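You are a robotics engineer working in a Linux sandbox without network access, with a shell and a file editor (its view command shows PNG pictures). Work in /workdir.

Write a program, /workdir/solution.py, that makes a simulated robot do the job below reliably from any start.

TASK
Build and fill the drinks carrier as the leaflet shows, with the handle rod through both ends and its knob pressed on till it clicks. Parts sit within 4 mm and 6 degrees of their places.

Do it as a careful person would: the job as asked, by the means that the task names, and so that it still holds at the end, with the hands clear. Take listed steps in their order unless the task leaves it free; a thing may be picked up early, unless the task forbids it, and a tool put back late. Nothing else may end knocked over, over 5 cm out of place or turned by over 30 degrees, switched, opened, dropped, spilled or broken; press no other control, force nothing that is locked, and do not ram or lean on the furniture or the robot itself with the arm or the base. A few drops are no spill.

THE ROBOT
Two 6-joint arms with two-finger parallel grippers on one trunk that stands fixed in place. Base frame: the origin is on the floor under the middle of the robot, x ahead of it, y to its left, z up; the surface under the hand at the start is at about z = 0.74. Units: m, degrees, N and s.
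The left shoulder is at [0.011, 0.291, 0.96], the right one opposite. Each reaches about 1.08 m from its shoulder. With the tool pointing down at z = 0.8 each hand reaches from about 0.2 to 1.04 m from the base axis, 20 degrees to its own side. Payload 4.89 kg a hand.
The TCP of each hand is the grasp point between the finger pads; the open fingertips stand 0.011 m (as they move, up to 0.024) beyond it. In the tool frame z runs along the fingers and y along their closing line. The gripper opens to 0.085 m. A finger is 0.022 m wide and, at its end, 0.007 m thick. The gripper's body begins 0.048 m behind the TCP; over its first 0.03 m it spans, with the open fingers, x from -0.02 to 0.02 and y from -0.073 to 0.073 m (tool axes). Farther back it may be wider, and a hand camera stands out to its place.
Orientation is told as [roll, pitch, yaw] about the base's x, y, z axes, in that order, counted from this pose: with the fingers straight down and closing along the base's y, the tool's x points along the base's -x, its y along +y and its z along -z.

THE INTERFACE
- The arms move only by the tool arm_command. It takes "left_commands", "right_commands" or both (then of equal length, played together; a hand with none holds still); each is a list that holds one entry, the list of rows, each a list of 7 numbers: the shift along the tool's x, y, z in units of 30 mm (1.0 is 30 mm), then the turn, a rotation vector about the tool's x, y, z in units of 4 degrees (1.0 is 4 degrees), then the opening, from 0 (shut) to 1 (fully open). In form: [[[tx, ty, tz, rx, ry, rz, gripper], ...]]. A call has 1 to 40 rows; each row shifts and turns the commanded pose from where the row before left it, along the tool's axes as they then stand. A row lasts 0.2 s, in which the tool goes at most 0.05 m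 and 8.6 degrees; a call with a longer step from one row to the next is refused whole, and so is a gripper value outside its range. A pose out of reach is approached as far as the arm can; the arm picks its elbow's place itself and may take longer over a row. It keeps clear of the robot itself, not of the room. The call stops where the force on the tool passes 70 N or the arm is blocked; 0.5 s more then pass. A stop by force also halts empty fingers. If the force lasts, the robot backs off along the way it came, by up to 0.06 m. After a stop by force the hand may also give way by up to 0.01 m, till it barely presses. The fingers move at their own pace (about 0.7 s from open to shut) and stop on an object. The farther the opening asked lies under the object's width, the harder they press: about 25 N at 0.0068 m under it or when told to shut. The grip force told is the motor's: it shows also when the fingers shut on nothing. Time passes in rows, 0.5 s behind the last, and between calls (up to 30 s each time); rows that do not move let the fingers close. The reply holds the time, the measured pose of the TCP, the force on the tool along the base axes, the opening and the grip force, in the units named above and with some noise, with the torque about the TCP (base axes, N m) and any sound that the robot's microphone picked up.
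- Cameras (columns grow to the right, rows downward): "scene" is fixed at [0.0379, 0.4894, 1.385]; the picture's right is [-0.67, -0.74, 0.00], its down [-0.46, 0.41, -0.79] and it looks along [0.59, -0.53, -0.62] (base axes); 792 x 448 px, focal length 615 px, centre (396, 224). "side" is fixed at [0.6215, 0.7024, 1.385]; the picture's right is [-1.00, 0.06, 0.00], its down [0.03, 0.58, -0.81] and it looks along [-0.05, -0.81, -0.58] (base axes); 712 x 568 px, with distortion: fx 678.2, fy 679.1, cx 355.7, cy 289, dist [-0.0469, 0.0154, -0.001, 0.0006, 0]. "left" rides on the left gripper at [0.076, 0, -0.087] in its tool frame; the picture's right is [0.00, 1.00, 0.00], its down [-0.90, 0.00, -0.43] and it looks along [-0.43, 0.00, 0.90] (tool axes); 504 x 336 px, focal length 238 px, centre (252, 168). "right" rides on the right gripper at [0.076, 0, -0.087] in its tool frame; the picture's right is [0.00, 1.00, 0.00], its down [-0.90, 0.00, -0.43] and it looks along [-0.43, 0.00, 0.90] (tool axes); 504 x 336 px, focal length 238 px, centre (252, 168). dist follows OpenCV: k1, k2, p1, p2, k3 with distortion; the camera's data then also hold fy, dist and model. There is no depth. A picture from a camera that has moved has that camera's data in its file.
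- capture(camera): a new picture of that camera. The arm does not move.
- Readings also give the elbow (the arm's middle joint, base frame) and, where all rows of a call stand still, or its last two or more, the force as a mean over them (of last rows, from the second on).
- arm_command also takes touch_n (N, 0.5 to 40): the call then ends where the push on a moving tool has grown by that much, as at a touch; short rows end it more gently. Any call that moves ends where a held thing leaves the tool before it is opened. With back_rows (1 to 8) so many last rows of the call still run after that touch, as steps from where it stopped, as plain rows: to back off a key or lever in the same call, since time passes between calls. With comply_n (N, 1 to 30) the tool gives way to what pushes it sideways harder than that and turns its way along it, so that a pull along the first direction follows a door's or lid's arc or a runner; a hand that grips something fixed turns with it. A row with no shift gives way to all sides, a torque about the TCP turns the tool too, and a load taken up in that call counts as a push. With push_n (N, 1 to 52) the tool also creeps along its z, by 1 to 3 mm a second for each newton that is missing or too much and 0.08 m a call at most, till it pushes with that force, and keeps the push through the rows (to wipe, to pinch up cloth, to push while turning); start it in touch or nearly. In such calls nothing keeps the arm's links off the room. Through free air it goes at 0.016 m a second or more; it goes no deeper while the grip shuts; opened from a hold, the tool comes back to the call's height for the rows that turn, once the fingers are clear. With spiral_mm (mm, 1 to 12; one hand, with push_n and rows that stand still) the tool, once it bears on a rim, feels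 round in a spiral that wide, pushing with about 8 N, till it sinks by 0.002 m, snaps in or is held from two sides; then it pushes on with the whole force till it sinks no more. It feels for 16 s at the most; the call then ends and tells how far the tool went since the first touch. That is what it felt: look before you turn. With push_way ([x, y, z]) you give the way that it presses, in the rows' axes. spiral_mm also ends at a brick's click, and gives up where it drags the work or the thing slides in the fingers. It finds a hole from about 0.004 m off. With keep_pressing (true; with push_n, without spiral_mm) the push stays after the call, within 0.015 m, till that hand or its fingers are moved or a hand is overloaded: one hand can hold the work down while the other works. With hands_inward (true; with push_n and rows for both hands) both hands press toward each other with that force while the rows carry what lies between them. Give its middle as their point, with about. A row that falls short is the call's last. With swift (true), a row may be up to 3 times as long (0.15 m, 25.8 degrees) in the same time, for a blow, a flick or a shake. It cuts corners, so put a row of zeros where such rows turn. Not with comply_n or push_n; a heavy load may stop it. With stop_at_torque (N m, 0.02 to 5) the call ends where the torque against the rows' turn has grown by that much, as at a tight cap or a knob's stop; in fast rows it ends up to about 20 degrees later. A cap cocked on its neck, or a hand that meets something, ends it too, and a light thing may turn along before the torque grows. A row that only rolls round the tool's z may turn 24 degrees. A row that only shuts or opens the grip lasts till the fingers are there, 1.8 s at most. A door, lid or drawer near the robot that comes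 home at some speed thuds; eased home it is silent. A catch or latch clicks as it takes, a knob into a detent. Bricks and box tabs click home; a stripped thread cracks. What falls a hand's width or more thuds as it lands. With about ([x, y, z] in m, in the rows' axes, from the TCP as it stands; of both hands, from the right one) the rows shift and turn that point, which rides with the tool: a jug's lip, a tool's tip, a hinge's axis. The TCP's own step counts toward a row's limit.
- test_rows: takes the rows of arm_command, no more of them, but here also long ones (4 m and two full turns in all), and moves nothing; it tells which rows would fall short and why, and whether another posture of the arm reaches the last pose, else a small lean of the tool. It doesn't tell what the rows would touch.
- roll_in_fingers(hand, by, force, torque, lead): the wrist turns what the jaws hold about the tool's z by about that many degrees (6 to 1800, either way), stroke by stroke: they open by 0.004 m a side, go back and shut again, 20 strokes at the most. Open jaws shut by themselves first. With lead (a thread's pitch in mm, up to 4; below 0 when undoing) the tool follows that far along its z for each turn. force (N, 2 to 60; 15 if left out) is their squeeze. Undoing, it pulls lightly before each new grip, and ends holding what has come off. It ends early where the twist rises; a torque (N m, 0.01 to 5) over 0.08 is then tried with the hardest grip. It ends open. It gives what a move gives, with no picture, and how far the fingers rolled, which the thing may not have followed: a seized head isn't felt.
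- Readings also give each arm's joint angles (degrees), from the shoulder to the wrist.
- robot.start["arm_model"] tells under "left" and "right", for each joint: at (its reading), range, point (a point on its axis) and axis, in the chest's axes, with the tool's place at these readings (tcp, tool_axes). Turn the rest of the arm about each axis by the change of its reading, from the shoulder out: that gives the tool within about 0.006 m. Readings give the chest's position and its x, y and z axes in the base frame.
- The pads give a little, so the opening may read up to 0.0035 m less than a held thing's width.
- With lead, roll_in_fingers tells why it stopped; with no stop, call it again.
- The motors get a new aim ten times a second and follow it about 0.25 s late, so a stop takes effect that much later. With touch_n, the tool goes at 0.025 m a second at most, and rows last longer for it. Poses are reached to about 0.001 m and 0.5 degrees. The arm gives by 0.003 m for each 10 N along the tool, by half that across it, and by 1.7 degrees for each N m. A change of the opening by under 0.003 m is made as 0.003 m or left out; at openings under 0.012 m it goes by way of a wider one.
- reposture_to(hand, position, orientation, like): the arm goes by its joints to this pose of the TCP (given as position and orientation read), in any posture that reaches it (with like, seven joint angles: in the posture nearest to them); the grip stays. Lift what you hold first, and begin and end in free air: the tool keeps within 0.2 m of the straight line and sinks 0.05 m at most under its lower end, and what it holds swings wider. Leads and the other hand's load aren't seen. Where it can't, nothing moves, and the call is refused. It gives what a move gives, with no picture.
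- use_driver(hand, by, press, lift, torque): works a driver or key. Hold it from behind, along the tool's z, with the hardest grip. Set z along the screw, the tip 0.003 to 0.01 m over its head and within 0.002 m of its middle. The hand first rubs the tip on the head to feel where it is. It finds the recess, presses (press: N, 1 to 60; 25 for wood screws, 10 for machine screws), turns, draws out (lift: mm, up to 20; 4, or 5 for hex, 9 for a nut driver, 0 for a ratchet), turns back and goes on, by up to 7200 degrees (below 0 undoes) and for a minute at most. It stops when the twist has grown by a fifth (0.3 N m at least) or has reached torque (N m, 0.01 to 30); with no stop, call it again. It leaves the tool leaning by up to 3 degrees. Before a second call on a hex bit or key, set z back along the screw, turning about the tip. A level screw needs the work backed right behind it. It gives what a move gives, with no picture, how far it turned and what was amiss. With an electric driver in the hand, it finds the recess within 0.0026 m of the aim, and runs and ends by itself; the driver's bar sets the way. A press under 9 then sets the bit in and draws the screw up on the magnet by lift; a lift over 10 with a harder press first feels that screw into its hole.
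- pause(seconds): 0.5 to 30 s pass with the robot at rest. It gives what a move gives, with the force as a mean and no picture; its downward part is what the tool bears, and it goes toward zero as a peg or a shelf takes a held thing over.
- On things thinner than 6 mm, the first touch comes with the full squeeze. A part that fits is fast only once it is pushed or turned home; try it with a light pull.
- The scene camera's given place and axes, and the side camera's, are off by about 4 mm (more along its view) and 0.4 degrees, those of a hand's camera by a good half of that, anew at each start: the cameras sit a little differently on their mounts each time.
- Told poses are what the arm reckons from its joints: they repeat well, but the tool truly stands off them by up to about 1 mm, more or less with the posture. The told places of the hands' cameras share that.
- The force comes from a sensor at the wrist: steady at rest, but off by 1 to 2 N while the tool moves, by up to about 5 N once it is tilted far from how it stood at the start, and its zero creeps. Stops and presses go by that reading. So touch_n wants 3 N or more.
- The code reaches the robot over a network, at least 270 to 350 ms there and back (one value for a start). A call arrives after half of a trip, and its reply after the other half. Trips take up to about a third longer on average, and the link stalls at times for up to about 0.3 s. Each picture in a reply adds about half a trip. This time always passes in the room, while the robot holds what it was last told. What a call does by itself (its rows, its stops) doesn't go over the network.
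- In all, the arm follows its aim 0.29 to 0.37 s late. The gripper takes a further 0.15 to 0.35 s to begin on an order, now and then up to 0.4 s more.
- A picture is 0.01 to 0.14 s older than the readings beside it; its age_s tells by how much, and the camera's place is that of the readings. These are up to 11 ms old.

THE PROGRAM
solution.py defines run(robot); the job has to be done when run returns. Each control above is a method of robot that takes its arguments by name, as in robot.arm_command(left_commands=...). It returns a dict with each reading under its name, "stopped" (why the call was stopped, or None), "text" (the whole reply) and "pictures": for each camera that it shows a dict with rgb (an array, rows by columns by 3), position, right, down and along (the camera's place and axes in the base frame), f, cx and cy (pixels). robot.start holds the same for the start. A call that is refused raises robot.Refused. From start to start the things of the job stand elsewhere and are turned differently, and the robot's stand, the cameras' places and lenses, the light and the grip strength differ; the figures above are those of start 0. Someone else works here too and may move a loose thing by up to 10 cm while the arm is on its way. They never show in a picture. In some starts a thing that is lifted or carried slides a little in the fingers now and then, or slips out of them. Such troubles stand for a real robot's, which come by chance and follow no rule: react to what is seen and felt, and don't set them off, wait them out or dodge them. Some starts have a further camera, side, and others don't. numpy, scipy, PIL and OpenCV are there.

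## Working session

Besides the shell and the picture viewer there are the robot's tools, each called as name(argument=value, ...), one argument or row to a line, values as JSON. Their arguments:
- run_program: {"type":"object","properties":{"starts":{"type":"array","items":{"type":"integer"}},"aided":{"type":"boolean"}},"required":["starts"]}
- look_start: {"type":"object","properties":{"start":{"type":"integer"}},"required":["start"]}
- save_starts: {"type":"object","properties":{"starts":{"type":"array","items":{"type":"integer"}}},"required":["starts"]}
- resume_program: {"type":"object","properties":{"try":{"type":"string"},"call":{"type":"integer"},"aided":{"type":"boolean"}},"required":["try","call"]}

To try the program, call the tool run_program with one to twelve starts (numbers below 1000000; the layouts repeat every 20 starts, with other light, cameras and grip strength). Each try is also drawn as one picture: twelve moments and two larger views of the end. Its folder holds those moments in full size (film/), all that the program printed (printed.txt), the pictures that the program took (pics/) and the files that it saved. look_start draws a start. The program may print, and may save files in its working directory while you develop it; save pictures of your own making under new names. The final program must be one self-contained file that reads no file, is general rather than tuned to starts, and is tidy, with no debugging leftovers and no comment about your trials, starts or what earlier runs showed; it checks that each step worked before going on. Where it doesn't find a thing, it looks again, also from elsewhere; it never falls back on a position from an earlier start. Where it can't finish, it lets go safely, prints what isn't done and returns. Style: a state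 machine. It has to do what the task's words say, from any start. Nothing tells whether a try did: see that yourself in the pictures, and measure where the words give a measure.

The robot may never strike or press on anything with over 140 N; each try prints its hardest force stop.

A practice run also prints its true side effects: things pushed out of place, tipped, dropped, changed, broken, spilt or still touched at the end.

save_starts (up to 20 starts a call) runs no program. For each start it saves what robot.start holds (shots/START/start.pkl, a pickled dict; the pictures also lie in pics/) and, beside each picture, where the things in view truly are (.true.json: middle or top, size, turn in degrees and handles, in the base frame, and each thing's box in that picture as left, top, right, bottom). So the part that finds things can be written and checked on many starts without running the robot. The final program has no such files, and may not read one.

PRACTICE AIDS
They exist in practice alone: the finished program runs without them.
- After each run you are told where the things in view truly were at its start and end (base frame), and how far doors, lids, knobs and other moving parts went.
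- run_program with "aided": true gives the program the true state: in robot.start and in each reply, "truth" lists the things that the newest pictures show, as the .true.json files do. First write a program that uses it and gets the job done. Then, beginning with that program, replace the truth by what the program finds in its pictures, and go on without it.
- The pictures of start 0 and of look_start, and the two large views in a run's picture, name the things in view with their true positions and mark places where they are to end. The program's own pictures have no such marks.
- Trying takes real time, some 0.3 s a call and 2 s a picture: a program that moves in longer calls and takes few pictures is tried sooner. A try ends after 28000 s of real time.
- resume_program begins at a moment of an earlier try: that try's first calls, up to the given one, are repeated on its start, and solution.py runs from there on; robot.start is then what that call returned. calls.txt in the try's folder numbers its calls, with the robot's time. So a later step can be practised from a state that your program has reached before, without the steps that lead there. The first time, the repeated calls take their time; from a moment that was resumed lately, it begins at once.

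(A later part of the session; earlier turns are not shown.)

```bash
cd /workdir/dev; ./build.sh clean; cat p1_geom.py p2_models.py p4_arm.py
```

```text
"""Builds and fills the drinks carrier.

The leaflet's order is kept: short divider, long divider, two zobo and two kunu bottles crosswise, handle rod, knob.
Each thing has a model, whose edges are fitted to the pictures of the hands' cameras. One hand carries a part while
the other watches it on its way in. The state machine is the class Job, at the end of the file; for each part it runs

    choose > fetch > grasp > carry > align <> advance > insert (the knob: back_rod > press) > release > verify

and a step that fails leads through recover to a new survey of the table.
"""

import bisect
import collections
import contextlib
import functools
import itertools

import cv2
import numpy as np
from scipy.spatial import ConvexHull
from scipy.spatial.transform import Rotation

X, Y, Z = np.eye(3)
DOWN = np.diag([-1.0, 1.0, -1.0])
FAR = 0.06


# ---------------------------------------------------------------- poses (4 x 4 matrices)

def pose(place=(0, 0, 0), axes=None):
    m = np.eye(4)
    m[:3, 3] = place
    if axes is not None:
        m[:3, :3] = axes
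    return m


def turn(axis, degrees):
    return Rotation.from_rotvec(np.radians(degrees) * np.asarray(axis, float)).as_matrix()


def spin(axis, degrees):
    return pose(axes=turn(axis, degrees))


def inverse(m):
    return pose(-m[:3, :3].T @ m[:3, 3], m[:3, :3].T)


def apply(m, points):
    return np.asarray(points, float) @ m[:3, :3].T + m[:3, 3]


def shifted(m, by):
    return pose(by) @ m


def twist(six):
    return pose(six[:3], Rotation.from_rotvec(six[3:]).as_matrix())


def difference(a, b):
    """The shift and rotation vector, in a's axes, that lead from pose a to pose b."""
    m = inverse(a) @ b
    return np.concatenate([m[:3, 3], Rotation.from_matrix(m[:3, :3]).as_rotvec()])


def apart(a, b):
    """Distance (m) and angle (degrees) between two poses."""
    d = difference(a, b)
    return np.linalg.norm(d[:3]), np.degrees(np.linalg.norm(d[3:]))


def unit(v):
    return v / np.maximum(np.linalg.norm(v, axis=-1, keepdims=True), 1e-12)


def heading(v):
    return np.degrees(np.arctan2(v[1], v[0]))


def wrap(degrees):
    return (degrees + 180.0) % 360.0 - 180.0


def upright(x, y, z, yaw):
    return pose((x, y, z), turn(Z, yaw))


def slid(old, new, normal):
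    """The pose nearest to `new` that `old` can come to by sliding on a plane with that normal."""
    angle = Rotation.from_matrix(new[:3, :3] @ old[:3, :3].T).as_rotvec(degrees=True) @ normal
    shift = (new - old)[:3, 3]
    return pose(old[:3, 3] + shift - (shift @ normal) * normal, turn(normal, angle) @ old[:3, :3])


def lying(x, y, z, yaw):
    """A pose whose z axis is level and heads for yaw."""
    return upright(x, y, z, yaw) @ spin(Y, 90)


# ---------------------------------------------------------------- shapes

def corners(xs, ys, zs):
    return np.array(list(itertools.product(xs, ys, zs)), float)


def ring(radius, z, count=12):
    a = (np.arange(count) + 0.5) * 2 * np.pi / count
    return np.stack([radius * np.cos(a), radius * np.sin(a), np.full(count, z)], 1)


class Shape:
    """Convex solids for hiding and clearance, the edges that a picture shows, and marks that show the colour."""

    def __init__(self, spacing=0.003):
        self.spacing = spacing
        self.solids, self.hulls, self.profiles = [], [], []
        self.points, self.tangents = np.zeros((0, 3)), np.zeros((0, 3))
        self.marks = np.zeros((0, 3))

    def solid(self, vertices):
        hull = ConvexHull(vertices)
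        self.hulls.append(hull)
        self.solids.append(np.unique(np.round(hull.equations, 6), axis=0))

    def edge(self, *chain):
        chain = np.array(chain, float)
        run = np.concatenate([[0], np.cumsum(np.linalg.norm(np.diff(chain, axis=0), axis=1))])
        count = max(1, int(run[-1] / self.spacing))
        at = (np.arange(count) + 0.5) * run[-1] / count
        piece = np.searchsorted(run, at) - 1
        along = unit(chain[piece + 1] - chain[piece])
        self.points = np.vstack([self.points, chain[piece] + along * (at - run[piece])[:, None]])
        self.tangents = np.vstack([self.tangents, along])

    def box(self, xs, ys, zs, edges=True):
        c = corners(xs, ys, zs)
        self.solid(c)
        if edges:
            for i, bit in itertools.product(range(8), (1, 2, 4)):
                if not i & bit:
                    self.edge(c[i], c[i | bit])

    def lathe(self, profile):
        """A convex body of revolution about z, from (z, radius) pairs with z rising."""
        self.solid(np.vstack([ring(r, z, 16) for z, r in profile]))
        self.profiles.append(np.array(profile, float))

    def circle(self, z, radius):
        points = ring(radius, z, 32)
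        self.edge(*points, points[0])

    def outline(self, eye):
        """Points and tangents of all edges as seen from eye; hidden ones are still among them."""
        points, tangents = [self.points], [self.tangents]
        reach, bearing = max(np.hypot(eye[0], eye[1]), 1e-9), np.arctan2(eye[1], eye[0])
        for profile in self.profiles:
            slopes = np.diff(profile[:, 1]) / np.diff(profile[:, 0])
            for (z0, r0), (z1, r1), slope in zip(profile, profile[1:], slopes):
                cosine = (r0 + slope * (eye[2] - z0)) / reach
                count = int((z1 - z0) / self.spacing + 0.5)
                if abs(cosine) < 1 and count:
                    for a in bearing + np.array([-1, 1]) * np.arccos(cosine):
                        ends = np.array([[r * np.cos(a), r * np.sin(a), z] for z, r in ((z0, r0), (z1, r1))])
                        points.append(ends[0] + np.outer((np.arange(count) + 0.5) / count, ends[1] - ends[0]))
                        tangents.append(np.tile(unit(ends[1] - ends[0]), (count, 1)))
            for i, (z, r) in enumerate(profile):
                rim = ring(r, z, max(8, int(2 * np.pi * r / self.spacing)))
                out, sight = rim * [1, 1, 0] / r, eye - rim
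                below = -sight[:, 2] if i == 0 else (sight * (out - slopes[i - 1] * Z)).sum(1)
                above = sight[:, 2] if i == len(slopes) else (sight * (out - slopes[i] * Z)).sum(1)
                sharp = (i == 0 and abs(slopes[0]) < 0.4) or (i == len(slopes) and abs(slopes[-1]) < 0.4)
                seen = ((below > 0) | (above > 0)) if sharp else ((below > 0) != (above > 0))
                points.append(rim[seen])
                tangents.append(np.cross(Z, out[seen]))
        return np.vstack(points), np.vstack(tangents)

    def hides(self, eye, points, grown):
        """Which of the points the solids, grown by that much, hide from eye."""
        hidden = np.zeros(len(points), bool)
        rays = points - eye
        for planes in self.solids:
            start = planes[:, :3] @ eye + planes[:, 3] - grown
            rate = rays @ planes[:, :3].T
            t = -start / np.where(np.abs(rate) < 1e-12, 1e-12, rate)
            enter = np.where(rate < -1e-12, t, 0).max(1)
            leave = np.where(rate >= -1e-12, t, 1).min(1)
            hidden |= np.maximum(enter, 0) < np.minimum(leave, 1)
        return hidden

    def clearance(self, points, radii=0.0):
        """A lower bound, up to FAR, of the distance from the solids to the nearest of these spheres."""
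        radii = np.broadcast_to(radii, len(points))
        near = np.maximum(self.bounds[0] - points, points - self.bounds[1]).max(1) - radii < FAR
        if not near.any():
            return FAR
        points, radii = points[near], radii[near]
        return min(FAR, *(((points @ p[:, :3].T + p[:, 3]).max(1) - radii).min() for p in self.solids))

    def vertices(self):
        return np.vstack([hull.points[hull.vertices] for hull in self.hulls])

    def bounds(self):
        return np.array([self.vertices.min(0), self.vertices.max(0)])

    def landmarks(self):
        """Points that pin a pose down, but for the spin of a round shape."""
        return self.bounds * Z if self.profiles else corners(*self.bounds.T)[[0, 3, 5, 6]]

    def aspects(self):
        """Directions all round and, for each, some of the edge points that show from there, with their tangents."""
        heights, bearings = np.linspace(-0.995, 0.995, 200), 2.39996 * np.arange(200)
        widths = np.sqrt(1 - heights ** 2)
        directions = np.column_stack([widths * np.cos(bearings), widths * np.sin(bearings), heights])
        found = []
        for eye in self.bounds.mean(0) + 0.42 * directions:
            points, tangents = self.outline(eye)
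            end_on = np.abs((tangents * unit(eye - points)).sum(1)) >= 0.93
            shown = np.flatnonzero(~self.hides(eye, points, -0.0004) & ~end_on)
            some = shown[np.linspace(0, len(shown) - 1, 47 if np.ptp(self.bounds) < 0.2 else 101).astype(int)]
            found.append((points[some], tangents[some]))
        return directions, *np.array(found, np.float32).transpose(1, 0, 3, 2)

    def skin(self):
        """Points some 7 mm apart on the solids' surfaces."""
        found = [self.vertices]
        for hull in self.hulls:
            for a, b, c in hull.points[hull.simplices]:
                n = int(max(np.linalg.norm(b - a), np.linalg.norm(c - a), np.linalg.norm(c - b)) / 0.007) + 1
                i, j = np.triu_indices(n + 1)
                found.append(a + np.outer(i / n, b - a) + np.outer(1 - j / n, c - a))
        found = np.vstack(found)
        return found[np.unique(np.round(found / 0.006), axis=0, return_index=True)[1]]


# ---------------------------------------------------------------- the things of the job

TABLE = 0.74
BOARD_TOP = 0.009
HALF_LENGTH, HALF_WIDTH, WALL, RIM, FLOOR = 0.079, 0.073, 0.008, 0.05, 0.008
HOLE_HEIGHT, HOLE_RADIUS, CREST_RADIUS = 0.1503, 0.0087, 0.0188
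CELL = np.array([0.037, 0.034, 0.0])
DIVIDER_HEIGHT, DIVIDER_THICKNESS = 0.06, 0.006
BOTTLE_HEIGHT, BOTTLE_RADIUS, CAP_RADIUS = 0.1215, 0.026, 0.0146
SHAFT, PEG, HEAD, KNOB, KNOB_RADIUS = 0.16, 0.012, 0.018, 0.022, 0.014


def carrier_shape():
    """x runs along the rod; the origin is in the middle of the underside."""
    s = Shape(0.004)
    outer_x, outer_y = HALF_LENGTH - 0.0003, HALF_WIDTH - 0.0003
    inner_x, inner_y = HALF_LENGTH - WALL, HALF_WIDTH - WALL
    rise = HOLE_HEIGHT - RIM
    first = np.arccos(CREST_RADIUS / np.hypot(outer_y, rise)) - np.arctan2(rise, outer_y)
    arc = np.linspace(first, np.pi - first, 13)
    crest = list(zip(CREST_RADIUS * np.cos(arc), HOLE_HEIGHT + CREST_RADIUS * np.sin(arc)))
    gable = [(outer_y, 0), (outer_y, RIM)] + crest + [(-outer_y, RIM), (-outer_y, 0)]
    s.box((-inner_x, inner_x), (-inner_y, inner_y), (0, FLOOR), edges=False)
    for k in (-1, 1):
        s.solid([(k * x, y, z) for x in (inner_x, outer_x) for y, z in gable])
        s.box((-inner_x, inner_x), (k * inner_y, k * outer_y), (0, RIM), edges=False)
        s.edge(*[(k * outer_x, y, z) for y, z in gable + gable[:1]])
        s.edge(*[(k * inner_x, y, z) for y, z in gable[1:-1]])
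        s.edge((k * inner_x, -inner_y, FLOOR), (k * inner_x, inner_y, FLOOR))
        for y, z in ((outer_y, 0), (outer_y, RIM), (inner_y, RIM), (inner_y, FLOOR)):
            s.edge((-inner_x, k * y, z), (inner_x, k * y, z))
        for x in (inner_x, outer_x):
            hole = [(k * x, y, HOLE_HEIGHT + z) for y, z, _ in ring(HOLE_RADIUS, 0, 32)]
            s.edge(*hole, hole[0])
    s.marks = np.vstack([corners((-0.066, 0.066), (-0.06, 0.06), (0.01, 0.042)),
                         corners((-0.075, 0.075), (-0.008, 0.008), (0.1, 0.13))])
    return s


def board_shape(cradles, inner, height):
    """A board with the divider's stand at +x and cradles, at the given y, at -x."""
    s = Shape(0.005)
    s.box((-0.1498, 0.1498), (-0.1098, 0.1098), (0, BOARD_TOP))
    for k in (-1, 1):
        s.box((0.11 + k * 0.0035, 0.11 + k * 0.0102), (-0.06, 0.06), (BOARD_TOP, 0.021))
        for y in cradles:
            s.box((k * inner - 0.1, k * (inner + 0.004) - 0.1), (y - 0.006, y + 0.006), (BOARD_TOP, height))
    s.marks = corners((-0.138, -0.07, 0.07, 0.138), (-0.098, -0.04, 0.04, 0.098), (BOARD_TOP,))
    return s


def divider_shape(half, slot_side):
    """x runs along the plate, z up; the slot opens upward (+1) or downward (-1)."""
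    s = Shape(0.003)
    h, t, slot = DIVIDER_HEIGHT / 2, DIVIDER_THICKNESS / 2, 0.0036
    s.box((-half, half), (-t, t), (0, -slot_side * h), edges=False)
    for k in (-1, 1):
        s.box((k * slot, k * half), (-t, t), (-h, h), edges=False)
        s.edge((k * half, -t, h), (k * half, t, h))
        for y in (-t, t):
            s.edge((k * half, y, h), (k * half, y, 0.004 - h))
            s.edge((k * slot, y, 0), (k * slot, y, slot_side * (h - 0.004)))
            s.edge((k * 0.006 * (slot_side > 0), y, h), (k * half, y, h))
            s.edge((k * 0.006 * (slot_side < 0), y, -h), (k * (half - 0.004), y, -h))
    s.marks = corners((0.008 - half, -0.02, 0.02, half - 0.008), (0,), (-0.022, 0, 0.022))
    return s


def bottle_shape():
    s = Shape(0.003)
    s.lathe([(0, 0.019), (0.006, BOTTLE_RADIUS), (0.073, BOTTLE_RADIUS), (0.1, 0.0119)])
    s.lathe([(0.1062, CAP_RADIUS), (0.1198, CAP_RADIUS), (BOTTLE_HEIGHT, 0.0134)])
    s.marks = np.vstack([ring(0.009, 0.118, 4), ring(0.009, 0.111, 4)])
    return s


def rod_shape():
    """z runs from the head's inner face to the peg."""
    s = Shape(0.003)
    s.lathe([(-HEAD, 0.0108), (0.003 - HEAD, 0.0138), (0, 0.0138)])
    s.lathe([(0, 0.008), (SHAFT - 0.0025, 0.008), (SHAFT, 0.0063)])
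    s.lathe([(SHAFT, 0.005), (SHAFT + PEG - 0.003, 0.005), (SHAFT + PEG, 0.0032)])
    s.marks = np.linspace((0, 0, -0.012), (0, 0, SHAFT), 10)
    return s


def knob_shape():
    """z points out of the bore; the origin is in its mouth."""
    s = Shape(0.002)
    s.lathe([(-KNOB, 0.0108), (0.003 - KNOB, 0.0138), (0, 0.0138)])
    s.circle(0, 0.0054)
    s.marks = ring(0.007, -KNOB / 2, 6)
    return s


def leaflet_shape():
    """A sheet with nine drawings leans back on a prop, toward +x, from its lower edge on the y axis."""
    s = Shape(0.012)
    at = lambda y, up: np.array([0.5 * up, y, 0.866 * up])
    sheet = [at(-0.21, 0), at(0.21, 0), at(0.21, 0.306), at(-0.21, 0.306)]
    s.solid(sheet + [at(0, 0.153) + 0.02 * X])
    s.solid([corner * [1, 0.65, 1] for corner in sheet] + [(0.193, -0.137, 0), (0.193, 0.137, 0)])
    s.edge(*sheet, sheet[0])
    s.marks = np.array([at(y + dy, up + dup) for y in (-0.135, 0, 0.135) for up in (0.052, 0.137, 0.222)
                        for dy, dup in ((-0.012, -0.01), (0.012, -0.01), (0, 0.008))])
    return s


def trunk_shape():
    s = Shape()
    s.box((-0.2, 0.2), (-0.56, 0.56), (0.6, 0.8), edges=False)
    for y in (-0.291, 0.291):
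        s.solid(np.vstack([ring(0.08, z) for z in (0.8, 1.04)]) + [0.011, y, 0])
    return s


# ---------------------------------------------------------------- the hand

FULL_GAP = 0.085
CAMERA = pose((0.0756, 0, -0.0868), np.stack([Y, unit(np.array([-0.9028, 0, -0.43])),
                                              unit(np.array([-0.43, 0, 0.9028]))], 1))


def fingertip(gap):
    """How far the fingertips stand beyond the TCP."""
    return np.interp(gap, (0, 0.028, 0.051, 0.07, FULL_GAP), (0.0238, 0.0236, 0.0208, 0.0162, 0.011))


@functools.cache
def hand_shape(gap_mm, with_camera=True):
    s = Shape()
    half, tip = gap_mm / 2000, fingertip(gap_mm / 1000)
    knuckle_y = np.interp(half, (0.002, 0.014, 0.0425), (0.0635, 0.067, 0.072))
    knuckle_z = np.interp(half, (0.002, 0.014, 0.0425), (-0.064, -0.069, -0.088))
    for k in (-1, 1):
        s.solid(np.vstack([corners((-0.011, 0.011), (k * half, k * (half + 0.007)), (tip - 0.038, tip)),
                           corners((-0.008, 0.008), (k * (half + 0.013),), (tip - 0.038, tip - 0.006))]))
        outer = [(half, tip - 0.038), (half + 0.031, tip - 0.043), (knuckle_y, knuckle_z + 0.004),
                 (knuckle_y - 0.003, knuckle_z - 0.005), (0.04, -0.088), (0.008, -0.08)]
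        s.solid([(x, k * y, z) for x in (-0.014, 0.014) for y, z in outer])
        inner = [(half + 0.001, tip - 0.039), (half + 0.013, tip - 0.039), (0.02, -0.084), (0.007, -0.078)]
        s.solid([(x, k * y, z) for x in (-0.0195, 0.0195) for y, z in inner])
    s.solid([(x, k * y, z) for x in (-0.016, 0.016) for k in (-1, 1)
             for y, z in ((0.022, -0.048), (0.042, -0.08), (0.038, -0.104))])
    s.solid(np.vstack([ring(0.039, -0.102), ring(0.039, -0.2)]))
    s.box((-0.056, -0.03), (-0.018, 0.018), (-0.121, -0.082), edges=False)
    if with_camera:
        s.solid(apply(CAMERA, corners((-0.016, 0.016), (-0.015, 0.015), (-0.024, 0.001))))
        s.solid(apply(CAMERA, corners((-0.006, 0.006), (0, 0.06), (-0.024, -0.012))))
    return s


# ---------------------------------------------------------------- the arms

ROW_SHIFT, ROW_TURN = 0.03, np.radians(4.0)


class Arm:
    """One arm with its hand: what it reads, what it was last told, and its kinematics."""

    def __init__(self, name, start):
        self.name = name
        self.side = 1 if name == "left" else -1
        model = start["arm_model"][name]
        p, axis = np.array(model["point"]) + start["chest position"], np.array(model["axis"])
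        lateral = axis[1]
        self.base = p[0]
        self.offsets = [float((p[i] - p[0]) @ lateral) for i in (1, 3, 5)]
        self.upper, self.fore = (np.linalg.norm(np.cross(p[b] - p[a], lateral)) for a, b in ((1, 3), (3, 4)))
        wrist_to_tool = np.array(model["tcp"]) + start["chest position"] - p[5]
        self.wrist, self.tool = abs(wrist_to_tool @ axis[5]), abs(wrist_to_tool @ axis[6])
        picture = start["pictures"][name]
        self.focal, self.centre = picture["f"], np.array([picture["cx"], picture["cy"]]) - 0.5
        self.size = np.array(picture["rgb"].shape[1::-1])
        self.mount = np.eye(4)
        self.tool_offset, self.camera_offset = np.zeros(3), np.zeros(3)
        self.held = self.grip = None
        self.read(start)
        self.aim = self.pose
        self.opening = min(self.gap, FULL_GAP)

    def read(self, reply):
        get = lambda key: reply[f"{self.name}_{key}"]
        self.reading = pose(get("position"), Rotation.from_euler("xyz", get("orientation"), True).as_matrix() @ DOWN)
        self.gap, self.force = get("finger_gap"), np.array(get("ft_force"))
        if self.held:
            self.held.pose = self.pose @ self.grip

    @property
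    def pose(self):
        return shifted(self.reading, self.tool_offset)

    def posture(self, tool):
        """The arm's bearing, the wrist's twist, the links as (end, end, radius), and whether it reaches."""
        z = tool[:3, 2]
        centre = tool[:3, 3] - self.tool * z
        out = centre - self.base
        bearing = np.arctan2(out[1], out[0]) - np.arcsin(np.clip(self.offsets[2] / np.hypot(*out[:2]), -1, 1))
        ahead = np.array([np.cos(bearing), np.sin(bearing), 0])
        lateral = np.array([-np.sin(bearing), np.cos(bearing), 0])
        forward = unit(np.cross(z, lateral))
        twisted = np.degrees(np.arctan2(tool[:3, 0] @ np.cross(z, forward), -tool[:3, 0] @ forward))
        wrist = centre - self.wrist * forward
        run, rise = (wrist - self.base) @ ahead, wrist[2] - self.base[2]
        span = np.hypot(run, rise)
        lift = np.arctan2(rise, run) + np.arccos(np.clip(
            (span ** 2 + self.upper ** 2 - self.fore ** 2) / (2 * span * self.upper), -1, 1))
        elbow = self.base + self.upper * (np.cos(lift) * ahead + np.sin(lift) * Z)
        upper, fore = self.offsets[0] * lateral, self.offsets[1] * lateral
        outward = self.side * lateral
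        hinge = wrist + (self.offsets[1] - self.offsets[2]) * lateral
        links = [(tool[:3, 3] - 0.2 * z, centre - 0.025 * z, 0.042), (centre, wrist - 0.025 * forward, 0.042),
                 (wrist, hinge + 0.025 * outward, 0.042), (hinge, elbow + fore, 0.045),
                 (elbow + fore, elbow + upper, 0.062), (elbow + upper, self.base + upper, 0.058)]
        reaches = (0.16 < span < self.upper + self.fore - 0.015 and run > 0.1 and abs(twisted) < 173
                   and abs(z @ lateral) < 0.9 and np.cross(forward, lateral) @ unit(wrist - elbow) < 0.64)
        return np.degrees(bearing), twisted, links, reaches

    def lean_and_yaw(self, tool):
        """The tool's orientation as a lean from straight down and a yaw that keeps the wrist within its range."""
        axis = np.cross(-Z, tool[:3, 2])
        lean = unit(axis) * np.arctan2(np.linalg.norm(axis), -tool[2, 2])
        yaw = heading(-Rotation.from_rotvec(-lean).apply(tool[:3, 0]))
        bearing, twisted = self.posture(tool)[:2]
        return np.append(lean, np.radians(bearing + twisted + wrap(yaw - bearing - twisted)))

    def line(self, start, goal, step, turn_step=7.5):
        """Poses on the straight way from start to goal."""
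        a, b = self.lean_and_yaw(start), self.lean_and_yaw(goal)
        angle = np.degrees(np.linalg.norm(b[:3] - a[:3]) + abs(b[3] - a[3]))
        count = int(max(apart(start, goal)[0] / step, angle / turn_step)) + 1
        way = []
        for t in np.arange(1, count + 1) / count:
            c = a + t * (b - a)
            way.append(pose(start[:3, 3] + t * (goal - start)[:3, 3],
                            Rotation.from_rotvec(c[:3]).as_matrix() @ turn(Z, np.degrees(c[3])) @ DOWN))
        return way

    def rows(self, way):
        steps = [difference(a, b) for a, b in zip([self.aim] + way, way)]
        gripper = float(np.clip(self.opening / FULL_GAP, 0, 1))
        return [[*map(float, d[:3] / ROW_SHIFT), *map(float, d[3:] / ROW_TURN), gripper] for d in steps]


def link_points(links):
    """Spheres (centre and radius) that fill the links."""
    return np.vstack([np.column_stack([np.linspace(a, b, int(np.linalg.norm(b - a) / 0.025) + 2),
                                       np.full(int(np.linalg.norm(b - a) / 0.025) + 2, r)]) for a, b, r in links])


def tool_pose(place, yaw=0.0, pitch=0.0):
    """The tool pointing down, pitched about its closing line (positive: the camera rises) and then yawed."""
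    return pose(place, turn(Z, yaw) @ turn(Y, pitch) @ DOWN)


def withdrawn(tool, by):
    """The tool moved as steeply upward as it can go without shifting along its closing line."""
    return shifted(tool, by * unit(Z - tool[2, 1] * tool[:3, 1]))


def looking_at(point, distance, yaw, pitch, row=0.0):
    """The tool pose that shows a point at that distance, `row` focal lengths above the picture's middle."""
    tool = tool_pose((0, 0, 0), yaw, pitch)
    return shifted(tool, point - apply(tool @ CAMERA, distance * unit(np.array([0, -row, 1.0]))))
```

```bash
cd /workdir/dev; cat p5_cell.py
```

```text
# ---------------------------------------------------------------- moving and looking

OVERHEAD = TABLE + 0.19
ARM_ROOM = 0.035
SURE = 0.0005
ROOM = np.array([[-1.2, -0.735], [0.53, 0.92]])
RESTS = (0.42, 0.48, 1.12, 0), (0.33, 0.6, 1.15, 30), (0.2, 0.68, 1.15, 60), (0.5, 0.6, 1.3, 0)
VIEWPOINTS = list(itertools.product((0.22, 0.29, 0.38), range(-180, 180, 30), (-55, -40, -20, 0, 20, 40, 58)))


def pruned(start, way):
    """The way without its pauses, but for one at each corner."""
    stops = [start] + [at for last, at in zip([start] + way, way) if np.abs(at - last).max() > 1e-6]
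    kept = []
    for before, at, after in zip(stops, stops[1:], stops[2:] + stops[-1:]):
        kept += [at] * (1 if unit((at - before)[:3, 3]) @ unit((after - at)[:3, 3]) > 0.9 else 2)
    return kept or [start]


class Trouble(Exception):
    """A step did not work; the message tells why."""


class Blocked(Trouble):
    """No clear way was found; nothing has moved."""


class Workcell:
    """The two arms among the bodies. The site is the point between the boards; the arms keep to the ROOM round it."""

    def __init__(self, robot, bodies):
        self.robot, self.bodies = robot, bodies
        self.arms = [Arm(name, robot.start) for name in ("left", "right")]
        self.heard, self.site = "", np.array([0.45, 0.08])

    def other(self, arm):
        return self.arms[arm is self.arms[0]]

    def known(self, *but):
        return [b for b in self.bodies if b.pose is not None and b not in but]

    def skin(self, arm, tool, gap, ignore=()):
        points = hand_shape(round(1000 * gap)).skin
        if arm.held and arm.held not in ignore:
            points = np.vstack([points, apply(arm.grip, arm.held.shape.skin)])
        return apply(tool, points)

    def leeway(self, links, skin):
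        """How far the links and the hand's skin stay inside the room."""
        ends = [end[:2] + k * radius for *both, radius in links for end in both for k in (-1, 1)]
        points = np.vstack([skin[:, :2], ends]) - self.site
        return min((points - ROOM[0]).min(), (ROOM[1] - points).min())

    def clearance(self, arm, tool, gap, ignore=()):
        """How far the arm, with its hand and load, stays from the table, the walls and the bodies; -1 out of reach."""
        _, _, links, reaches = arm.posture(tool)
        if not reaches:
            return -1.0
        skin, spheres = self.skin(arm, tool, gap, ignore), link_points(links[:3])
        points, radii = np.vstack([skin, spheres[:, :3]]), np.append(np.zeros(len(skin)), spheres[:, 3] + 0.01)
        return min((points[:, 2] - radii).min() - TABLE, self.leeway(links, skin),
                   *(b.shape.clearance(apply(inverse(b.pose), points), radii) for b in self.known(arm.held, *ignore)))

    def spacing(self, arm, tool, beside=None, hands=True):
        """How far the arm stays from the other one, whose tool stands where it is or at `beside`."""
        other = self.other(arm)
        tools = {arm: tool, other: other.pose if beside is None else beside}
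        spheres = {a: link_points(a.posture(t)[2]) for a, t in tools.items()}
        a, b = spheres.values()
        gaps = [(np.linalg.norm(a[:, None, :3] - b[:, :3], axis=2) - a[:, None, 3] - b[:, 3]).min()]
        for one, two in ((arm, other), (other, arm)):
            skin = self.skin(one, tools[one], one.gap)[::3] if hands else np.zeros((0, 3))
            points, radii = np.vstack([skin, spheres[one][:, :3]]), np.append(np.zeros(len(skin)), spheres[one][:, 3])
            gaps.append(hand_shape(round(1000 * two.gap)).clearance(apply(inverse(tools[two]), points), radii))
        return min(gaps)

    def play(self, ways, **options):
        """Runs arms along their ways, which are lists of poses. Returns why the robot stopped, or None."""
        count, stopped = max(map(len, ways.values())), None
        for first in range(0, count, 40):
            piece = {arm: (way + way[-1:] * count)[first:min(first + 40, count)] for arm, way in ways.items()}
            commands = {f"{arm.name}_commands": [arm.rows(way)] for arm, way in piece.items()}
            try:
                reply = self.robot.arm_command(**commands, **options)
            except self.robot.Refused as refusal:
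                raise Trouble(f"a move was refused ({refusal})")
            stopped = reply["stopped"]
            self.heard += reply["text"]
            for arm in self.arms:
                arm.read(reply)
            for arm, way in piece.items():
                arm.aim = arm.pose if stopped else way[-1]
            for arm in self.arms:
                if arm.held and arm.gap < 0.0015:
                    lost, arm.held = arm.held, None
                    lost.lose()
                    raise Trouble(f"the {lost.name} slipped out of the fingers")
            if stopped:
                break
        return stopped

    def glide(self, ways):
        """A move through free air."""
        stopped = self.play({arm: way + way[-1:] for arm, way in ways.items()})
        for arm, way in ways.items():
            distance, angle = apart(arm.pose, way[-1])
            if distance > 0.0015 or angle > 0.7:
                arm.aim = arm.pose
            if stopped or distance > 0.012 or angle > 3:
                raise Trouble(f"the {arm.name} arm fell short ({stopped})")

    def move(self, arm, goal, step=0.02):
        self.glide({arm: arm.line(arm.aim, goal, step)})

    def settle(self, arm, goal):
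        """Goes to a near goal and takes out what the readings show it to be missed by."""
        self.move(arm, goal, 0.012)
        for _ in range(2):
            distance, angle = apart(arm.pose, goal)
            if distance > 0.0005 or angle > 0.25:
                arm.aim = arm.pose
                self.glide({arm: [goal]})

    def feel(self, arm, goal, step=0.0015, force=4):
        """Goes slowly toward the goal till the tool touches something. Returns why it stopped, or None."""
        return self.play({arm: arm.line(arm.aim, goal, step, 3)}, touch_n=force)

    def fingers(self, arm, opening):
        if opening != arm.opening:
            arm.opening = opening
            self.play({arm: [arm.aim]})

    def headroom(self, arm, tool):
        """How far the hand and its load stand above the height that clears every loose thing."""
        return self.skin(arm, tool, arm.gap)[:, 2].min() - OVERHEAD

    def rise(self, arm):
        """Lifts a hand out from among the things."""
        if self.headroom(arm, arm.pose) < -0.005:
            off = withdrawn(arm.pose, 0.04)
            top = shifted(off, Z * max(0, -self.headroom(arm, off)))
            self.glide({arm: pruned(arm.aim, arm.line(arm.aim, off, 0.012) + arm.line(off, top, 0.025))})

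    def route(self, arm, goal, alone=False):
        """A clear way up, across above everything loose, and down to the goal; None if there is none."""
        step = 0.03 if arm.held else 0.045
        room = min(0.02, self.spacing(arm, arm.aim) - 0.003)

        def leg(a, b, least):
            way = arm.line(a, b, step)
            if all(self.clearance(arm, at, arm.gap) > least and (alone or self.spacing(arm, at) > room)
                   for at in way[::-1]):
                return way + way[-1:]

        def tops(at):
            rise = -self.headroom(arm, at)
            first = withdrawn(at, np.clip(rise, 0, 0.05))
            return first, [shifted(first, Z * (max(0, rise - 0.05) + more)) for more in (0, 0.05, 0.11)]

        (off, starts), (on, ends) = tops(arm.aim), tops(goal)
        leave, arrive = leg(arm.aim, off, -0.5), leg(on, goal, 0.001)
        if not leave or not arrive:
            return None
        ups = [(at, way) for at in starts if (way := leg(off, at, -0.5))]
        downs = [(at, way) for at in ends if (way := leg(at, on, 0.002))]
        pairs = sorted(itertools.product(ups, downs), key=lambda pair: len(pair[0][1]) + len(pair[1][1]))
        for (start, up), (end, down) in pairs:
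            if across := leg(start, end, 0.014):
                return pruned(arm.aim, leave + up + across + down + arrive)
        for (start, up), (end, down) in pairs[:1]:
            for x, y, z, like in itertools.product((0.45, 0.33, 0.58), (0.3, 0.5, 0.1), (1.12, 1.27), (start, end)):
                via = pose((x, y * arm.side, z), like[:3, :3])
                if (to := leg(start, via, 0.014)) and (fro := leg(via, end, 0.014)):
                    return pruned(arm.aim, leave + up + to + fro + down + arrive)
        return None

    def travel(self, arm, goal):
        way = self.route(arm, goal)
        if way is None and (wanted := self.route(arm, goal, alone=True)):
            self.make_room(arm, wanted)
            way = self.route(arm, goal)
        if way is None:
            raise Blocked(f"there is no clear way for the {arm.name} arm")
        self.glide({arm: way})

    def rests(self, arm):
        """Places out of the way, the nearest first."""
        tools = [tool_pose((x, self.site[1] + y * arm.side, z), yaw * arm.side) for x, y, z, yaw in RESTS]
        return [tool for tool in tools if self.leeway(arm.posture(tool)[2], self.skin(arm, tool, FULL_GAP)) > 0.02]

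    def make_room(self, arm, tools):
        """Takes the other arm aside if it is in the way of these tool poses."""
        other = self.other(arm)
        for least in (ARM_ROOM, 0.022):
            for rest in [other.pose] + self.rests(other):
                if all(self.spacing(arm, tool, rest) > least for tool in tools):
                    if apart(rest, other.pose)[0] < 0.001:
                        return
                    if way := self.route(other, rest):
                        return self.glide({other: way})
        raise Blocked(f"the {other.name} arm cannot get out of the way")

    def snap(self, arm):
        return View(self.robot.capture(camera=arm.name)["pictures"][arm.name], arm, self.arms)

    def free(self, arm, tool, besides=(None,)):
        """Whether a hand can stand there to look, well clear of the things and of the other tool at `besides`."""
        return (arm.posture(tool)[3] and self.headroom(arm, tool) > -0.05
                and all(self.spacing(arm, tool, beside) > ARM_ROOM + 0.01 for beside in besides)
                and self.clearance(arm, tool, arm.gap) > 0.03)

    def visit(self, arm, tools):
        """A picture from the first of these tool poses that the arm can get to, in a list; else an empty list."""
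        for tool in tools:
            way = self.route(arm, tool)
            if way and self.in_reach(arm, way):
                self.glide({arm: way})
                return [self.snap(arm)]
        return []

    def observe(self, arm, guesses, views=(), besides=(None,), most=2):
        """Adds pictures from the places that tell most about the first guess's pose, relative to the second's."""
        other, (body, at, _, _) = self.other(arm), guesses[0]
        marks = apply(at, body.shape.landmarks)
        points, ways = np.repeat(marks, 3, axis=0), np.tile(np.eye(3), (len(marks), 1))
        moves = np.hstack([sign * leverage(guess.frame, points, ways) for sign, guess in zip((1, -1), guesses)])

        @functools.cache
        def gain(k):
            return Sight(arm, {arm: tools[k], other: other.pose}).information(guesses, self.known(), True)

        def doubt(information):
            return np.sqrt(np.trace(moves @ np.linalg.solve(information, moves.T)) / len(marks))

        views, tools, here = list(views), [arm.pose], self.free(arm, arm.pose, besides)
        gathered = np.diag(np.concatenate([guess.spread for guess in guesses]) ** -2)
        gathered = gathered + sum(view.information(guesses, self.known(), view is not views[0]) for view in views)
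        if here and doubt(gathered + gain(0)) < 2 * SURE:
            views, gathered, most = views + [self.snap(arm)], gathered + gain(0), most - (most > 1)
            if doubt(gathered) < SURE:
                return views
        tools += [tool for distance, yaw, pitch in VIEWPOINTS
                  if self.free(arm, tool := looking_at(marks.mean(0), distance, yaw, pitch, 0.2), besides)]
        for _ in range(most):
            ranked = sorted(range(1, len(tools)),
                            key=lambda k: doubt(gathered + gain(k)) * (1 + apart(arm.aim, tools[k])[1] / 600))
            for view in self.visit(arm, [tools[k] for k in ranked if apart(arm.aim, tools[k])[0] > 0.02]):
                views.append(view)
                gathered = gathered + view.information(guesses, self.known(), True)
            if doubt(gathered) < SURE:
                break
        return views

    def in_reach(self, arm, way):
        """Asks the robot whether it would follow this way."""
        some = way[::-1][::len(way) // 40 + 1][::-1]
        return "every row is in reach" in self.robot.test_rows(**{f"{arm.name}_commands": [arm.rows(some)]})["text"]
```

```bash
cd /workdir/dev; cat p6_job.py
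```

```text
# ---------------------------------------------------------------- the parts, their grips and their places

Grip = collections.namedtuple("Grip", "tool width opening cost slanted", defaults=[False])
Stop = collections.namedtuple("Stop", "back yaw within")
SEATED = Stop(0, 0, None)
KNOB_ON_ROD = pose(SHAFT * Z, turn(X, 180))
SAG = 0.0007
ENDS = 2 * KNOB_RADIUS, 0.042


class Part(Body):
    """A thing to be built in.

    turns: the poses in which it looks the same. rests: the orientations in which it can lie. holds: the grips that
    can seat it; rescues: further grips, for when it has fallen. seats: its possible poses in the carrier. stops: its
    way in, told as distances back from the seat along `way`; where a stop has a `within`, the part is looked at
    till it is that near to its aim. blur: a look that differs less from what was expected is averaged with it.
    """

    def __init__(self, name, shape, colour, turns, rests, holds, rescues, seats, way, stops, blur=0):
        super().__init__(name, shape, colour)
        self.turns, self.rests, self.holds, self.rescues = turns, rests, holds, rescues
        self.seats, self.way, self.stops, self.blur = seats, way, stops, blur
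        self.seat, self.error = None, 0
        self.searches = self.picks = self.reseats = 0
        self.places, self.missed = [], []

    def before(self, seat, stop):
        return seat @ pose(-stop.back * self.way, turn(Z, stop.yaw))

    def lose(self):
        super().lose()
        self.seat, self.spread = None, LOOSE


def backed(tool, grip, by):
    """The tool on its way to or from a grip: along the fingers if the grip is slanted, else steeply upward."""
    return tool @ pose(-by * Z) if grip.slanted else withdrawn(tool, by)


def rolls(step):
    return [spin(Z, angle) for angle in range(0, 360, step)]


def across(along, above, yaw, pitch=0):
    """A tool pose that meets a part's z axis from the side."""
    return spin(Y, -90) @ tool_pose((along, 0, above), yaw, pitch)


def divider(name, colour, half, slot_side, yaw, holds, stops):
    """holds: the tool's offset along the plate, its height and its pitch, the best first."""
    faces = DIVIDER_THICKNESS, 0.016
    holds = [Grip(tool_pose((-offset, 0, height), 0, pitch), *faces, 0.15 * i)
             for i, (offset, height, pitch) in enumerate(holds)]
    rescues = [Grip(spin(X, 90) @ tool_pose((x, 0, 0.0167 + 0.00012 * abs(pitch)), yaw, pitch),
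                    DIVIDER_HEIGHT, 0.069, 0.02 * abs(pitch))
               for x in np.outer((-1, 1), (0.02, 0.035, 0.05, half - 0.005)).flat
               for yaw in (0, 180) for pitch in (0, -20, 20, -40, 40)]
    edges = (0, 0.032, (-0.045, 0.045)), (180, 0.032, (-0.04, 0.04)), (90, half, (0,)), (-90, half, (0,))
    rescues += [Grip(spin(Y, side) @ tool_pose((x, 0, top), yaw, pitch), *faces, 0)
                for side, top, xs in edges for x in xs for yaw in (0, 180) for pitch in (-40, 0, 40)]
    return Part(name, divider_shape(half, slot_side), colour, rolls(180), [np.eye(3), turn(X, 90), turn(X, -90)],
                holds, rescues, [upright(0, 0, FLOOR + DIVIDER_HEIGHT / 2, yaw)], -Z, stops)


def bottle(name, colour, diagonal):
    holds = [Grip(tool_pose((0, 0, BOTTLE_HEIGHT - 0.008), 0, pitch) @ pose(-0.0095 * Z),
                  2 * CAP_RADIUS, 0.046, 0.06 * abs(pitch)) for pitch in (0, -22, 22)]
    rescues = [Grip(across(along, above, yaw, pitch), 2 * BOTTLE_RADIUS, 0.066, 0.01 * abs(pitch) + 20 * above)
               for along in (0.025, 0.05) for above in (0.002, 0.012) for yaw in (0, 180) for pitch in (0, -25, 25)]
    return Part(name, bottle_shape(), colour, rolls(30), [np.eye(3), turn(Y, 90)], holds, rescues,
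                [pose(k * CELL * [1, diagonal, 0] + FLOOR * Z) for k in (-1, 1)], -Z,
                [Stop(0.185, 0, 0.008), Stop(0.08, 0, 0.004), Stop(0.012, 0, 0.003)], blur=0.003)


def rod():
    holds = [Grip(across(-0.014, above, yaw, pitch), *ENDS, 0.001 * yaw + 30 * above + 0.005 * abs(pitch))
             for above in (0.006, 0.0125) for yaw in (0, 180) for pitch in (0, -18, 18)]
    rescues = [Grip(across(along, 0.0175, yaw, pitch), 0.016, 0.03, 0.01 * abs(pitch))
               for along in (0.045, 0.08, 0.12) for yaw in (0, 180) for pitch in (0, -25, 25)]
    seats = [lying(-k * HALF_LENGTH, 0, HOLE_HEIGHT, 90 - 90 * k) for k in (-1, 1)]
    stops = [Stop(SHAFT + PEG + 0.02, 0, 0.005), Stop(SHAFT + 0.004, 0, 0.0015),
             Stop(0.05, 0, 0.002), Stop(0.014, 0, 0.0015)]
    return Part("handle rod", rod_shape(), "dark wood", rolls(15), [turn(Y, 90)], holds, rescues, seats, Z, stops)


def knob():
    holds = [Grip(across(-0.0125, 0, yaw, pitch) @ pose(-(0.019 + 0.00003 * abs(pitch)) * Z),
                  *ENDS, 0.002 * yaw + 0.03 * abs(pitch)) for yaw in (0, 180) for pitch in (0, -14, 14, -26, 26)]
    middle = pose(-KNOB / 2 * Z)
    rescues = [Grip(middle @ spin(X, end) @ tool_pose((0, 0, 0), 0, pitch) @ pose(-(0.018 + 0.00006 * abs(pitch)) * Z),
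                    *ENDS, 0.01 * abs(pitch)) for end in (0, 180) for pitch in (0, -20, 20, -35, 35)]
    rescues += [Grip(middle @ across(0, 0.019, yaw), KNOB, 0.036, 0) for yaw in (-90, 90)]
    return Part("end knob", knob_shape(), "dark wood", rolls(15), [np.eye(3), turn(X, 180), turn(Y, 90)],
                holds, rescues, [], Z, [Stop(PEG + 0.015, 0, 0.002), Stop(0.006, 0, None)])


# ---------------------------------------------------------------- planning

Pick = collections.namedtuple("Pick", "arm grip")


class Planner(Workcell):
    """Knows the things of the job, and chooses arms, grips and seats for the parts."""

    def __init__(self, robot):
        self.carrier = Body("carrier", carrier_shape())
        self.leaflet = Body("leaflet", leaflet_shape(), "print")
        self.handle_board = Body("handle board", board_shape((-0.055, 0.05), 0.009, 0.028))
        self.knob_board = Body("knob board", board_shape((0.03,), 0.015, 0.025))
        self.short = divider("short divider", "wood", 0.064, 1, 90,
                             [(0, 0.02, 0), (0, 0.035, 0), (0.025, 0.03, 0), (-0.025, 0.03, 0), (0.025, 0.035, 20)],
                             [Stop(0.185, 0, 0.008), Stop(0.055, 0, 0.0015)])
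        self.long = divider("long divider", "dark wood", 0.07, -1, 0,
                            [(0.036, 0.035, 20), (0.042, 0.035, 12), (0.041, 0.035, 26), (0.027, 0.035, 0)],
                            [Stop(0.185, 20, 0.008), Stop(0.074, 20, 0.0025), Stop(0.07, 0, None)])
        drinks = ("zobo bottle", "red", 1), ("kunu bottle", "yellow", -1)
        self.bottles = [bottle(*drink) for drink in drinks for _ in range(2)]
        self.rod, self.knob = rod(), knob()
        self.parts = [self.short, self.long, *self.bottles, self.rod, self.knob]
        self.furniture = [self.handle_board, self.knob_board, self.carrier, self.leaflet]
        trunk = Body("trunk", trunk_shape())
        trunk.pose = np.eye(4)
        super().__init__(robot, [trunk, self.carrier, self.leaflet, self.handle_board, self.knob_board, *self.parts])

    def free_seats(self, part):
        if part is self.knob:
            return [shifted(self.rod.seat, -SAG * Z) @ KNOB_ON_ROD]
        taken = [p.seat[:3, 3] for p in self.parts if p.seat is not None and p.name == part.name]
        return [s for s in part.seats if all(np.linalg.norm(s[:3, 3] - t) > 0.02 for t in taken)]

    def entered(self, part):
        """The free seat that a part is already on its way into, or None."""
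        for seat in self.free_seats(part):
            within = inverse(self.carrier.pose @ seat) @ part.pose
            alike = min(part.turns, key=lambda t: apart(t, within)[1])
            aside = (apply(within, part.shape.landmarks) - apply(alike, part.shape.landmarks))[:, :2]
            depth = part.stops[0].back + within[:3, 3] @ part.way
            if apart(alike, within)[1] < 20 and np.linalg.norm(aside, axis=1).min() < 0.012 and depth > 0.017:
                return seat @ alike
        return None

    def awkwardness(self, arm, tool):
        lean = np.degrees(np.arccos(np.clip(-tool[2, 2], -1, 1)))
        twisted = abs(arm.posture(tool)[1]) if lean < 64 else 180
        if twisted > 165:
            return np.inf
        return 0.003 * lean + 0.0005 * twisted + 0.01 * max(0, twisted - 140) + 0.5 * (0.6 - arm.side * tool[1, 3])

    def tightness(self, arm, tools, gaps, part):
        """A cost that grows as the hand comes near to things at these tool poses."""
        room = FAR
        for tool, gap in itertools.product(tools, gaps):
            room = min(room, self.clearance(arm, tool, gap, [part]))
            if room <= 0:
                return np.inf
        rests = self.rests(self.other(arm))
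        if not any(all(self.spacing(arm, tool, rest) > 0.025 for tool in tools) for rest in rests):
            return np.inf
        return max(0, 1 - room / 0.007)

    def pick_cost(self, arm, part, grip):
        tool = part.pose @ grip.tool
        tools = [backed(tool, grip, by) for by in (0, 0.015, 0.028, 0.04)]
        tools += [shifted(tools[-1], Z * up) for up in np.arange(0.015, max(0.04, OVERHEAD + 0.03 - tool[2, 3]), 0.02)]
        cost = self.tightness(arm, tools, (grip.opening, grip.width), part)
        if cost < np.inf and self.entered(part) is None \
                and any(self.gaps(part, lifted @ inverse(grip.tool)).min() < -0.002 for lifted in tools[3:]):
            return np.inf
        return cost + 0.5 * sum(np.abs(tool - failed).max() < 0.02 for failed in part.missed)

    def seating(self, arm, part, grip):
        """The cost and the pose in the carrier of the best seat for a part held like this."""
        seats = [seat @ t for seat in self.free_seats(part) for t in part.turns]
        least, best = np.inf, None
        costs = [self.awkwardness(arm, self.carrier.pose @ seat @ grip.tool) for seat in seats]
        for cost, k in sorted((cost, k) for k, cost in enumerate(costs)):
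            if cost >= least:
                break
            tools = [part.before(self.carrier.pose @ seats[k], stop) @ grip.tool for stop in [SEATED] + part.stops]
            cost += self.tightness(arm, tools, (grip.opening, grip.width), part)
            if part is self.knob and cost < least:
                cost += self.backing(self.other(arm), tools)[0]
            if cost < least:
                least, best = cost, seats[k]
        return least, best

    def backing(self, arm, beside):
        """The cost and the tool pose for shut fingers behind the rod's head, with the other tool at `beside`."""
        rod_pose = self.carrier.pose @ self.rod.seat
        tools = [rod_pose @ roll @ across(-HEAD - 0.011, 0.01, yaw) for roll in rolls(15) for yaw in (0, 180)]
        for cost, tool in sorted(((self.awkwardness(arm, tool), tool) for tool in tools), key=lambda c: c[0]):
            ends = tool, shifted(tool, -0.025 * rod_pose[:3, 2])
            if cost < np.inf and all(self.clearance(arm, end, 0, [self.rod]) > 0.006 for end in ends) \
                    and min(self.spacing(arm, end, b) for end in ends for b in beside) > ARM_ROOM + 0.01:
                return cost, tool
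        return np.inf, None

    def best_picks(self, part, grips, later):
        """The picks that are possible, cheapest first; later(arm, i) is what grips[i] costs from there on."""
        arms, later = self.arms, functools.cache(later)
        queue = []
        for (k, arm), (i, grip), (j, t) in itertools.product(*map(enumerate, (arms, grips, part.turns))):
            tool = part.pose @ t @ grip.tool
            if (cost := grip.cost + self.awkwardness(arm, tool)) < np.inf:
                leans = tool[2, 2] > -0.97 and abs(tool[2, 1]) < 0.1
                queue += [(cost + 2 * slanted, 0, k, i, j, slanted) for slanted in {False, bool(leans)}]
        queue.sort()
        while queue:
            cost, stage, k, i, j, slanted = queue.pop(0)
            grip = grips[i]._replace(tool=part.turns[j] @ grips[i].tool, slanted=slanted)
            if stage == 2:
                yield Pick(arms[k], grip)
                continue
            cost += later(arms[k], i) if stage else self.pick_cost(arms[k], part, grip)
            if cost < np.inf:
                bisect.insort(queue, (cost, stage + 1, k, i, j, slanted))

    def plan_pick(self, part):
        """A pick that can seat the part, else one for a hand-over, else one that can put it back home, else None."""
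        direct = self.best_picks(part, part.holds, lambda arm, i: self.seating(arm, part, part.holds[i])[0])
        some, again = itertools.tee(self.best_picks(part, part.holds + part.rescues, lambda arm, i: 0))
        relayed = (pick for pick in some if self.plan_meeting(part, pick))
        returned = (pick for pick in again if self.way_home(part, pick) is not None)
        return next(itertools.chain(direct, relayed, returned), None)

    def way_home(self, part, pick):
        """The tool pose that sets a part, held like this, where it was first taken from; None if there is none."""
        arm, grip = pick
        tools = [home @ t @ grip.tool for home in part.places[:1] if self.sits(part, home) for t in part.turns]
        tools = [tool for tool in tools if self.awkwardness(arm, tool) < np.inf
                 and self.tightness(arm, [tool, withdrawn(tool, 0.04)], (grip.opening,), part) < np.inf]
        return min(tools, key=lambda tool: self.awkwardness(arm, tool), default=None)

    def plan_meeting(self, part, given):
        """The other hand's pick, and the pose of the part in the air, for a hand-over; None if there is none."""
        (giver, first), taker = given, self.other(given.arm)
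        for hold in sorted(part.holds, key=lambda grip: grip.cost):
            grips = [hold._replace(tool=t @ hold.tool) for t in part.turns]
            grips = [g for g in grips if -0.45 < g.tool[:3, 2] @ first.tool[:3, 2] < 0.55 and hands_clear(first, g)]
            if not grips or self.seating(taker, part, hold)[1] is None:
                continue
            options = []
            for grip, share in itertools.product(grips, (0.5, 0.38, 0.62)):
                between = unit(share * grip.tool[:3, 2] + (1 - share) * first.tool[:3, 2])
                level = Rotation.align_vectors([-Z], [between])[0]
                for x, yaw in itertools.product((0.42, 0.5, 0.58), range(0, 360, 20)):
                    at = pose((x, 0, 1.04), turn(Z, yaw) @ level.as_matrix())
                    hands = (giver, at @ first.tool), (taker, at @ grip.tool)
                    cost = sum(self.awkwardness(arm, tool) + tool[1, 2] * arm.side for arm, tool in hands)
                    options.append((cost, at, grip))
            for cost, at, grip in sorted(options, key=lambda option: option[0])[:80]:
                ours, theirs = ([at @ g.tool @ pose(-back * Z) for back in (0, 0.09)] for g in (first, grip))
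                if cost < np.inf and all(self.clearance(arm, tool, FULL_GAP, [part]) > 0.02
                                         for arm, tools in ((giver, ours), (taker, theirs)) for tool in tools) \
                        and all(self.spacing(giver, a, b, hands=False) > ARM_ROOM for a in ours for b in theirs):
                    return Pick(taker, grip), at
        return None

    def plan_drag(self, part):
        """An arm, a tool pose with shut fingertips on the part, and a shift to where a grip suits it; or None."""
        start, skin = part.pose, apply(part.pose, part.shape.skin)
        extents = np.ptp(part.shape.landmarks, axis=0)
        length = start[:3, extents.argmax()] * extents.max()
        ahead = unit(length * [1, 1, 0] + 1e-6 * X)
        rolls_aside = part.shape.profiles and abs(start[2, 2]) < 0.8
        tools = []
        for share, yaw, pitch in itertools.product((0.12, -0.12, 0.35, -0.35), range(0, 360, 30), (0, -20, 20)):
            spot = part.middle + share * length
            under = skin[np.linalg.norm((skin - spot)[:, :2], axis=1) < 0.012]
            spot[2] = under[:, 2].max(initial=spot[2]) + 0.0002 * abs(pitch)
            tool = tool_pose(spot, yaw, pitch) @ pose(-fingertip(0) * Z)
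            tools += [(self.awkwardness(arm, tool) + abs(share) + 0.01 * abs(pitch), arm, tool) for arm in self.arms]
        tools = [(arm, tool) for cost, arm, tool in sorted(tools, key=lambda t: t[0]) if cost < np.inf
                 and self.tightness(arm, [shifted(tool, up * Z) for up in (0, 0.03, 0.08, 0.15)], (0,), part) < np.inf]
        least = min(0.002, self.gaps(part, shifted(start, 0.002 * Z)).min() - 0.001)
        for distance, angle in itertools.product((0.025, 0.045, 0.07, 0.1, 0.14), range(0, 360, 15)):
            steps = np.outer(np.arange(0.01, distance + 0.016, 0.01), turn(Z, angle) @ ahead)
            x, y = (part.middle + steps[-1])[:2] - self.site
            if rolls_aside and 20 < angle % 180 < 160 or not (-0.15 < x < 0.45 and abs(y) < 0.55) \
                    or any(self.gaps(part, shifted(start, step + 0.003 * Z)).min() < least for step in steps):
                continue
            try:
                part.pose = shifted(start, steps[-2])
                suited = self.plan_pick(part)
            finally:
                part.pose = start
            for arm, tool in tools if suited else ():
                if all(self.clearance(arm, shifted(tool, step), 0, [part]) > 0.002 for step in steps[::-1]):
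                    return arm, tool, steps[-1]
        return None

    def gaps(self, body, at):
        """How far a body at that pose stays from the table and from each of the other bodies."""
        skin = apply(at, body.shape.skin)
        others = [b.shape.clearance(apply(inverse(b.pose), skin)) for b in self.known(body)]
        return np.array([skin[:, 2].min() - TABLE, *others])

    def sits(self, body, at):
        """Whether a body could rest at that pose: on something, and not inside it."""
        taken = any(b.name == body.name and discrepancy(body, at, b.pose) <= 0.03 for b in self.known(body))
        return not taken and -0.0065 < self.gaps(body, at).min() < 0.006

    def rested(self, body, at):
        """A pose as seen, raised out of what the body lies on."""
        raised = [shifted(at, up * Z) for up in np.arange(0, 0.0045, 0.0005)]
        return max(raised, key=lambda up: np.minimum(0, self.gaps(body, up)).sum() - 0.4 * up[2, 3])


def hands_clear(first, second):
    """Whether a hand can come in along its axis to one grip while another keeps, opens and leaves the other."""
    for one, two in ((first, second), (second, first)):
        still = hand_shape(round(1000 * one.width))
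        for back, gap in ((0, two.width), (0, two.opening), (0.02, two.opening), (0.04, two.opening)):
            between = inverse(one.tool) @ two.tool @ pose(-back * Z)
            if still.clearance(apply(between, hand_shape(round(1000 * gap)).skin)) < 0.002:
                return False
    return True
```

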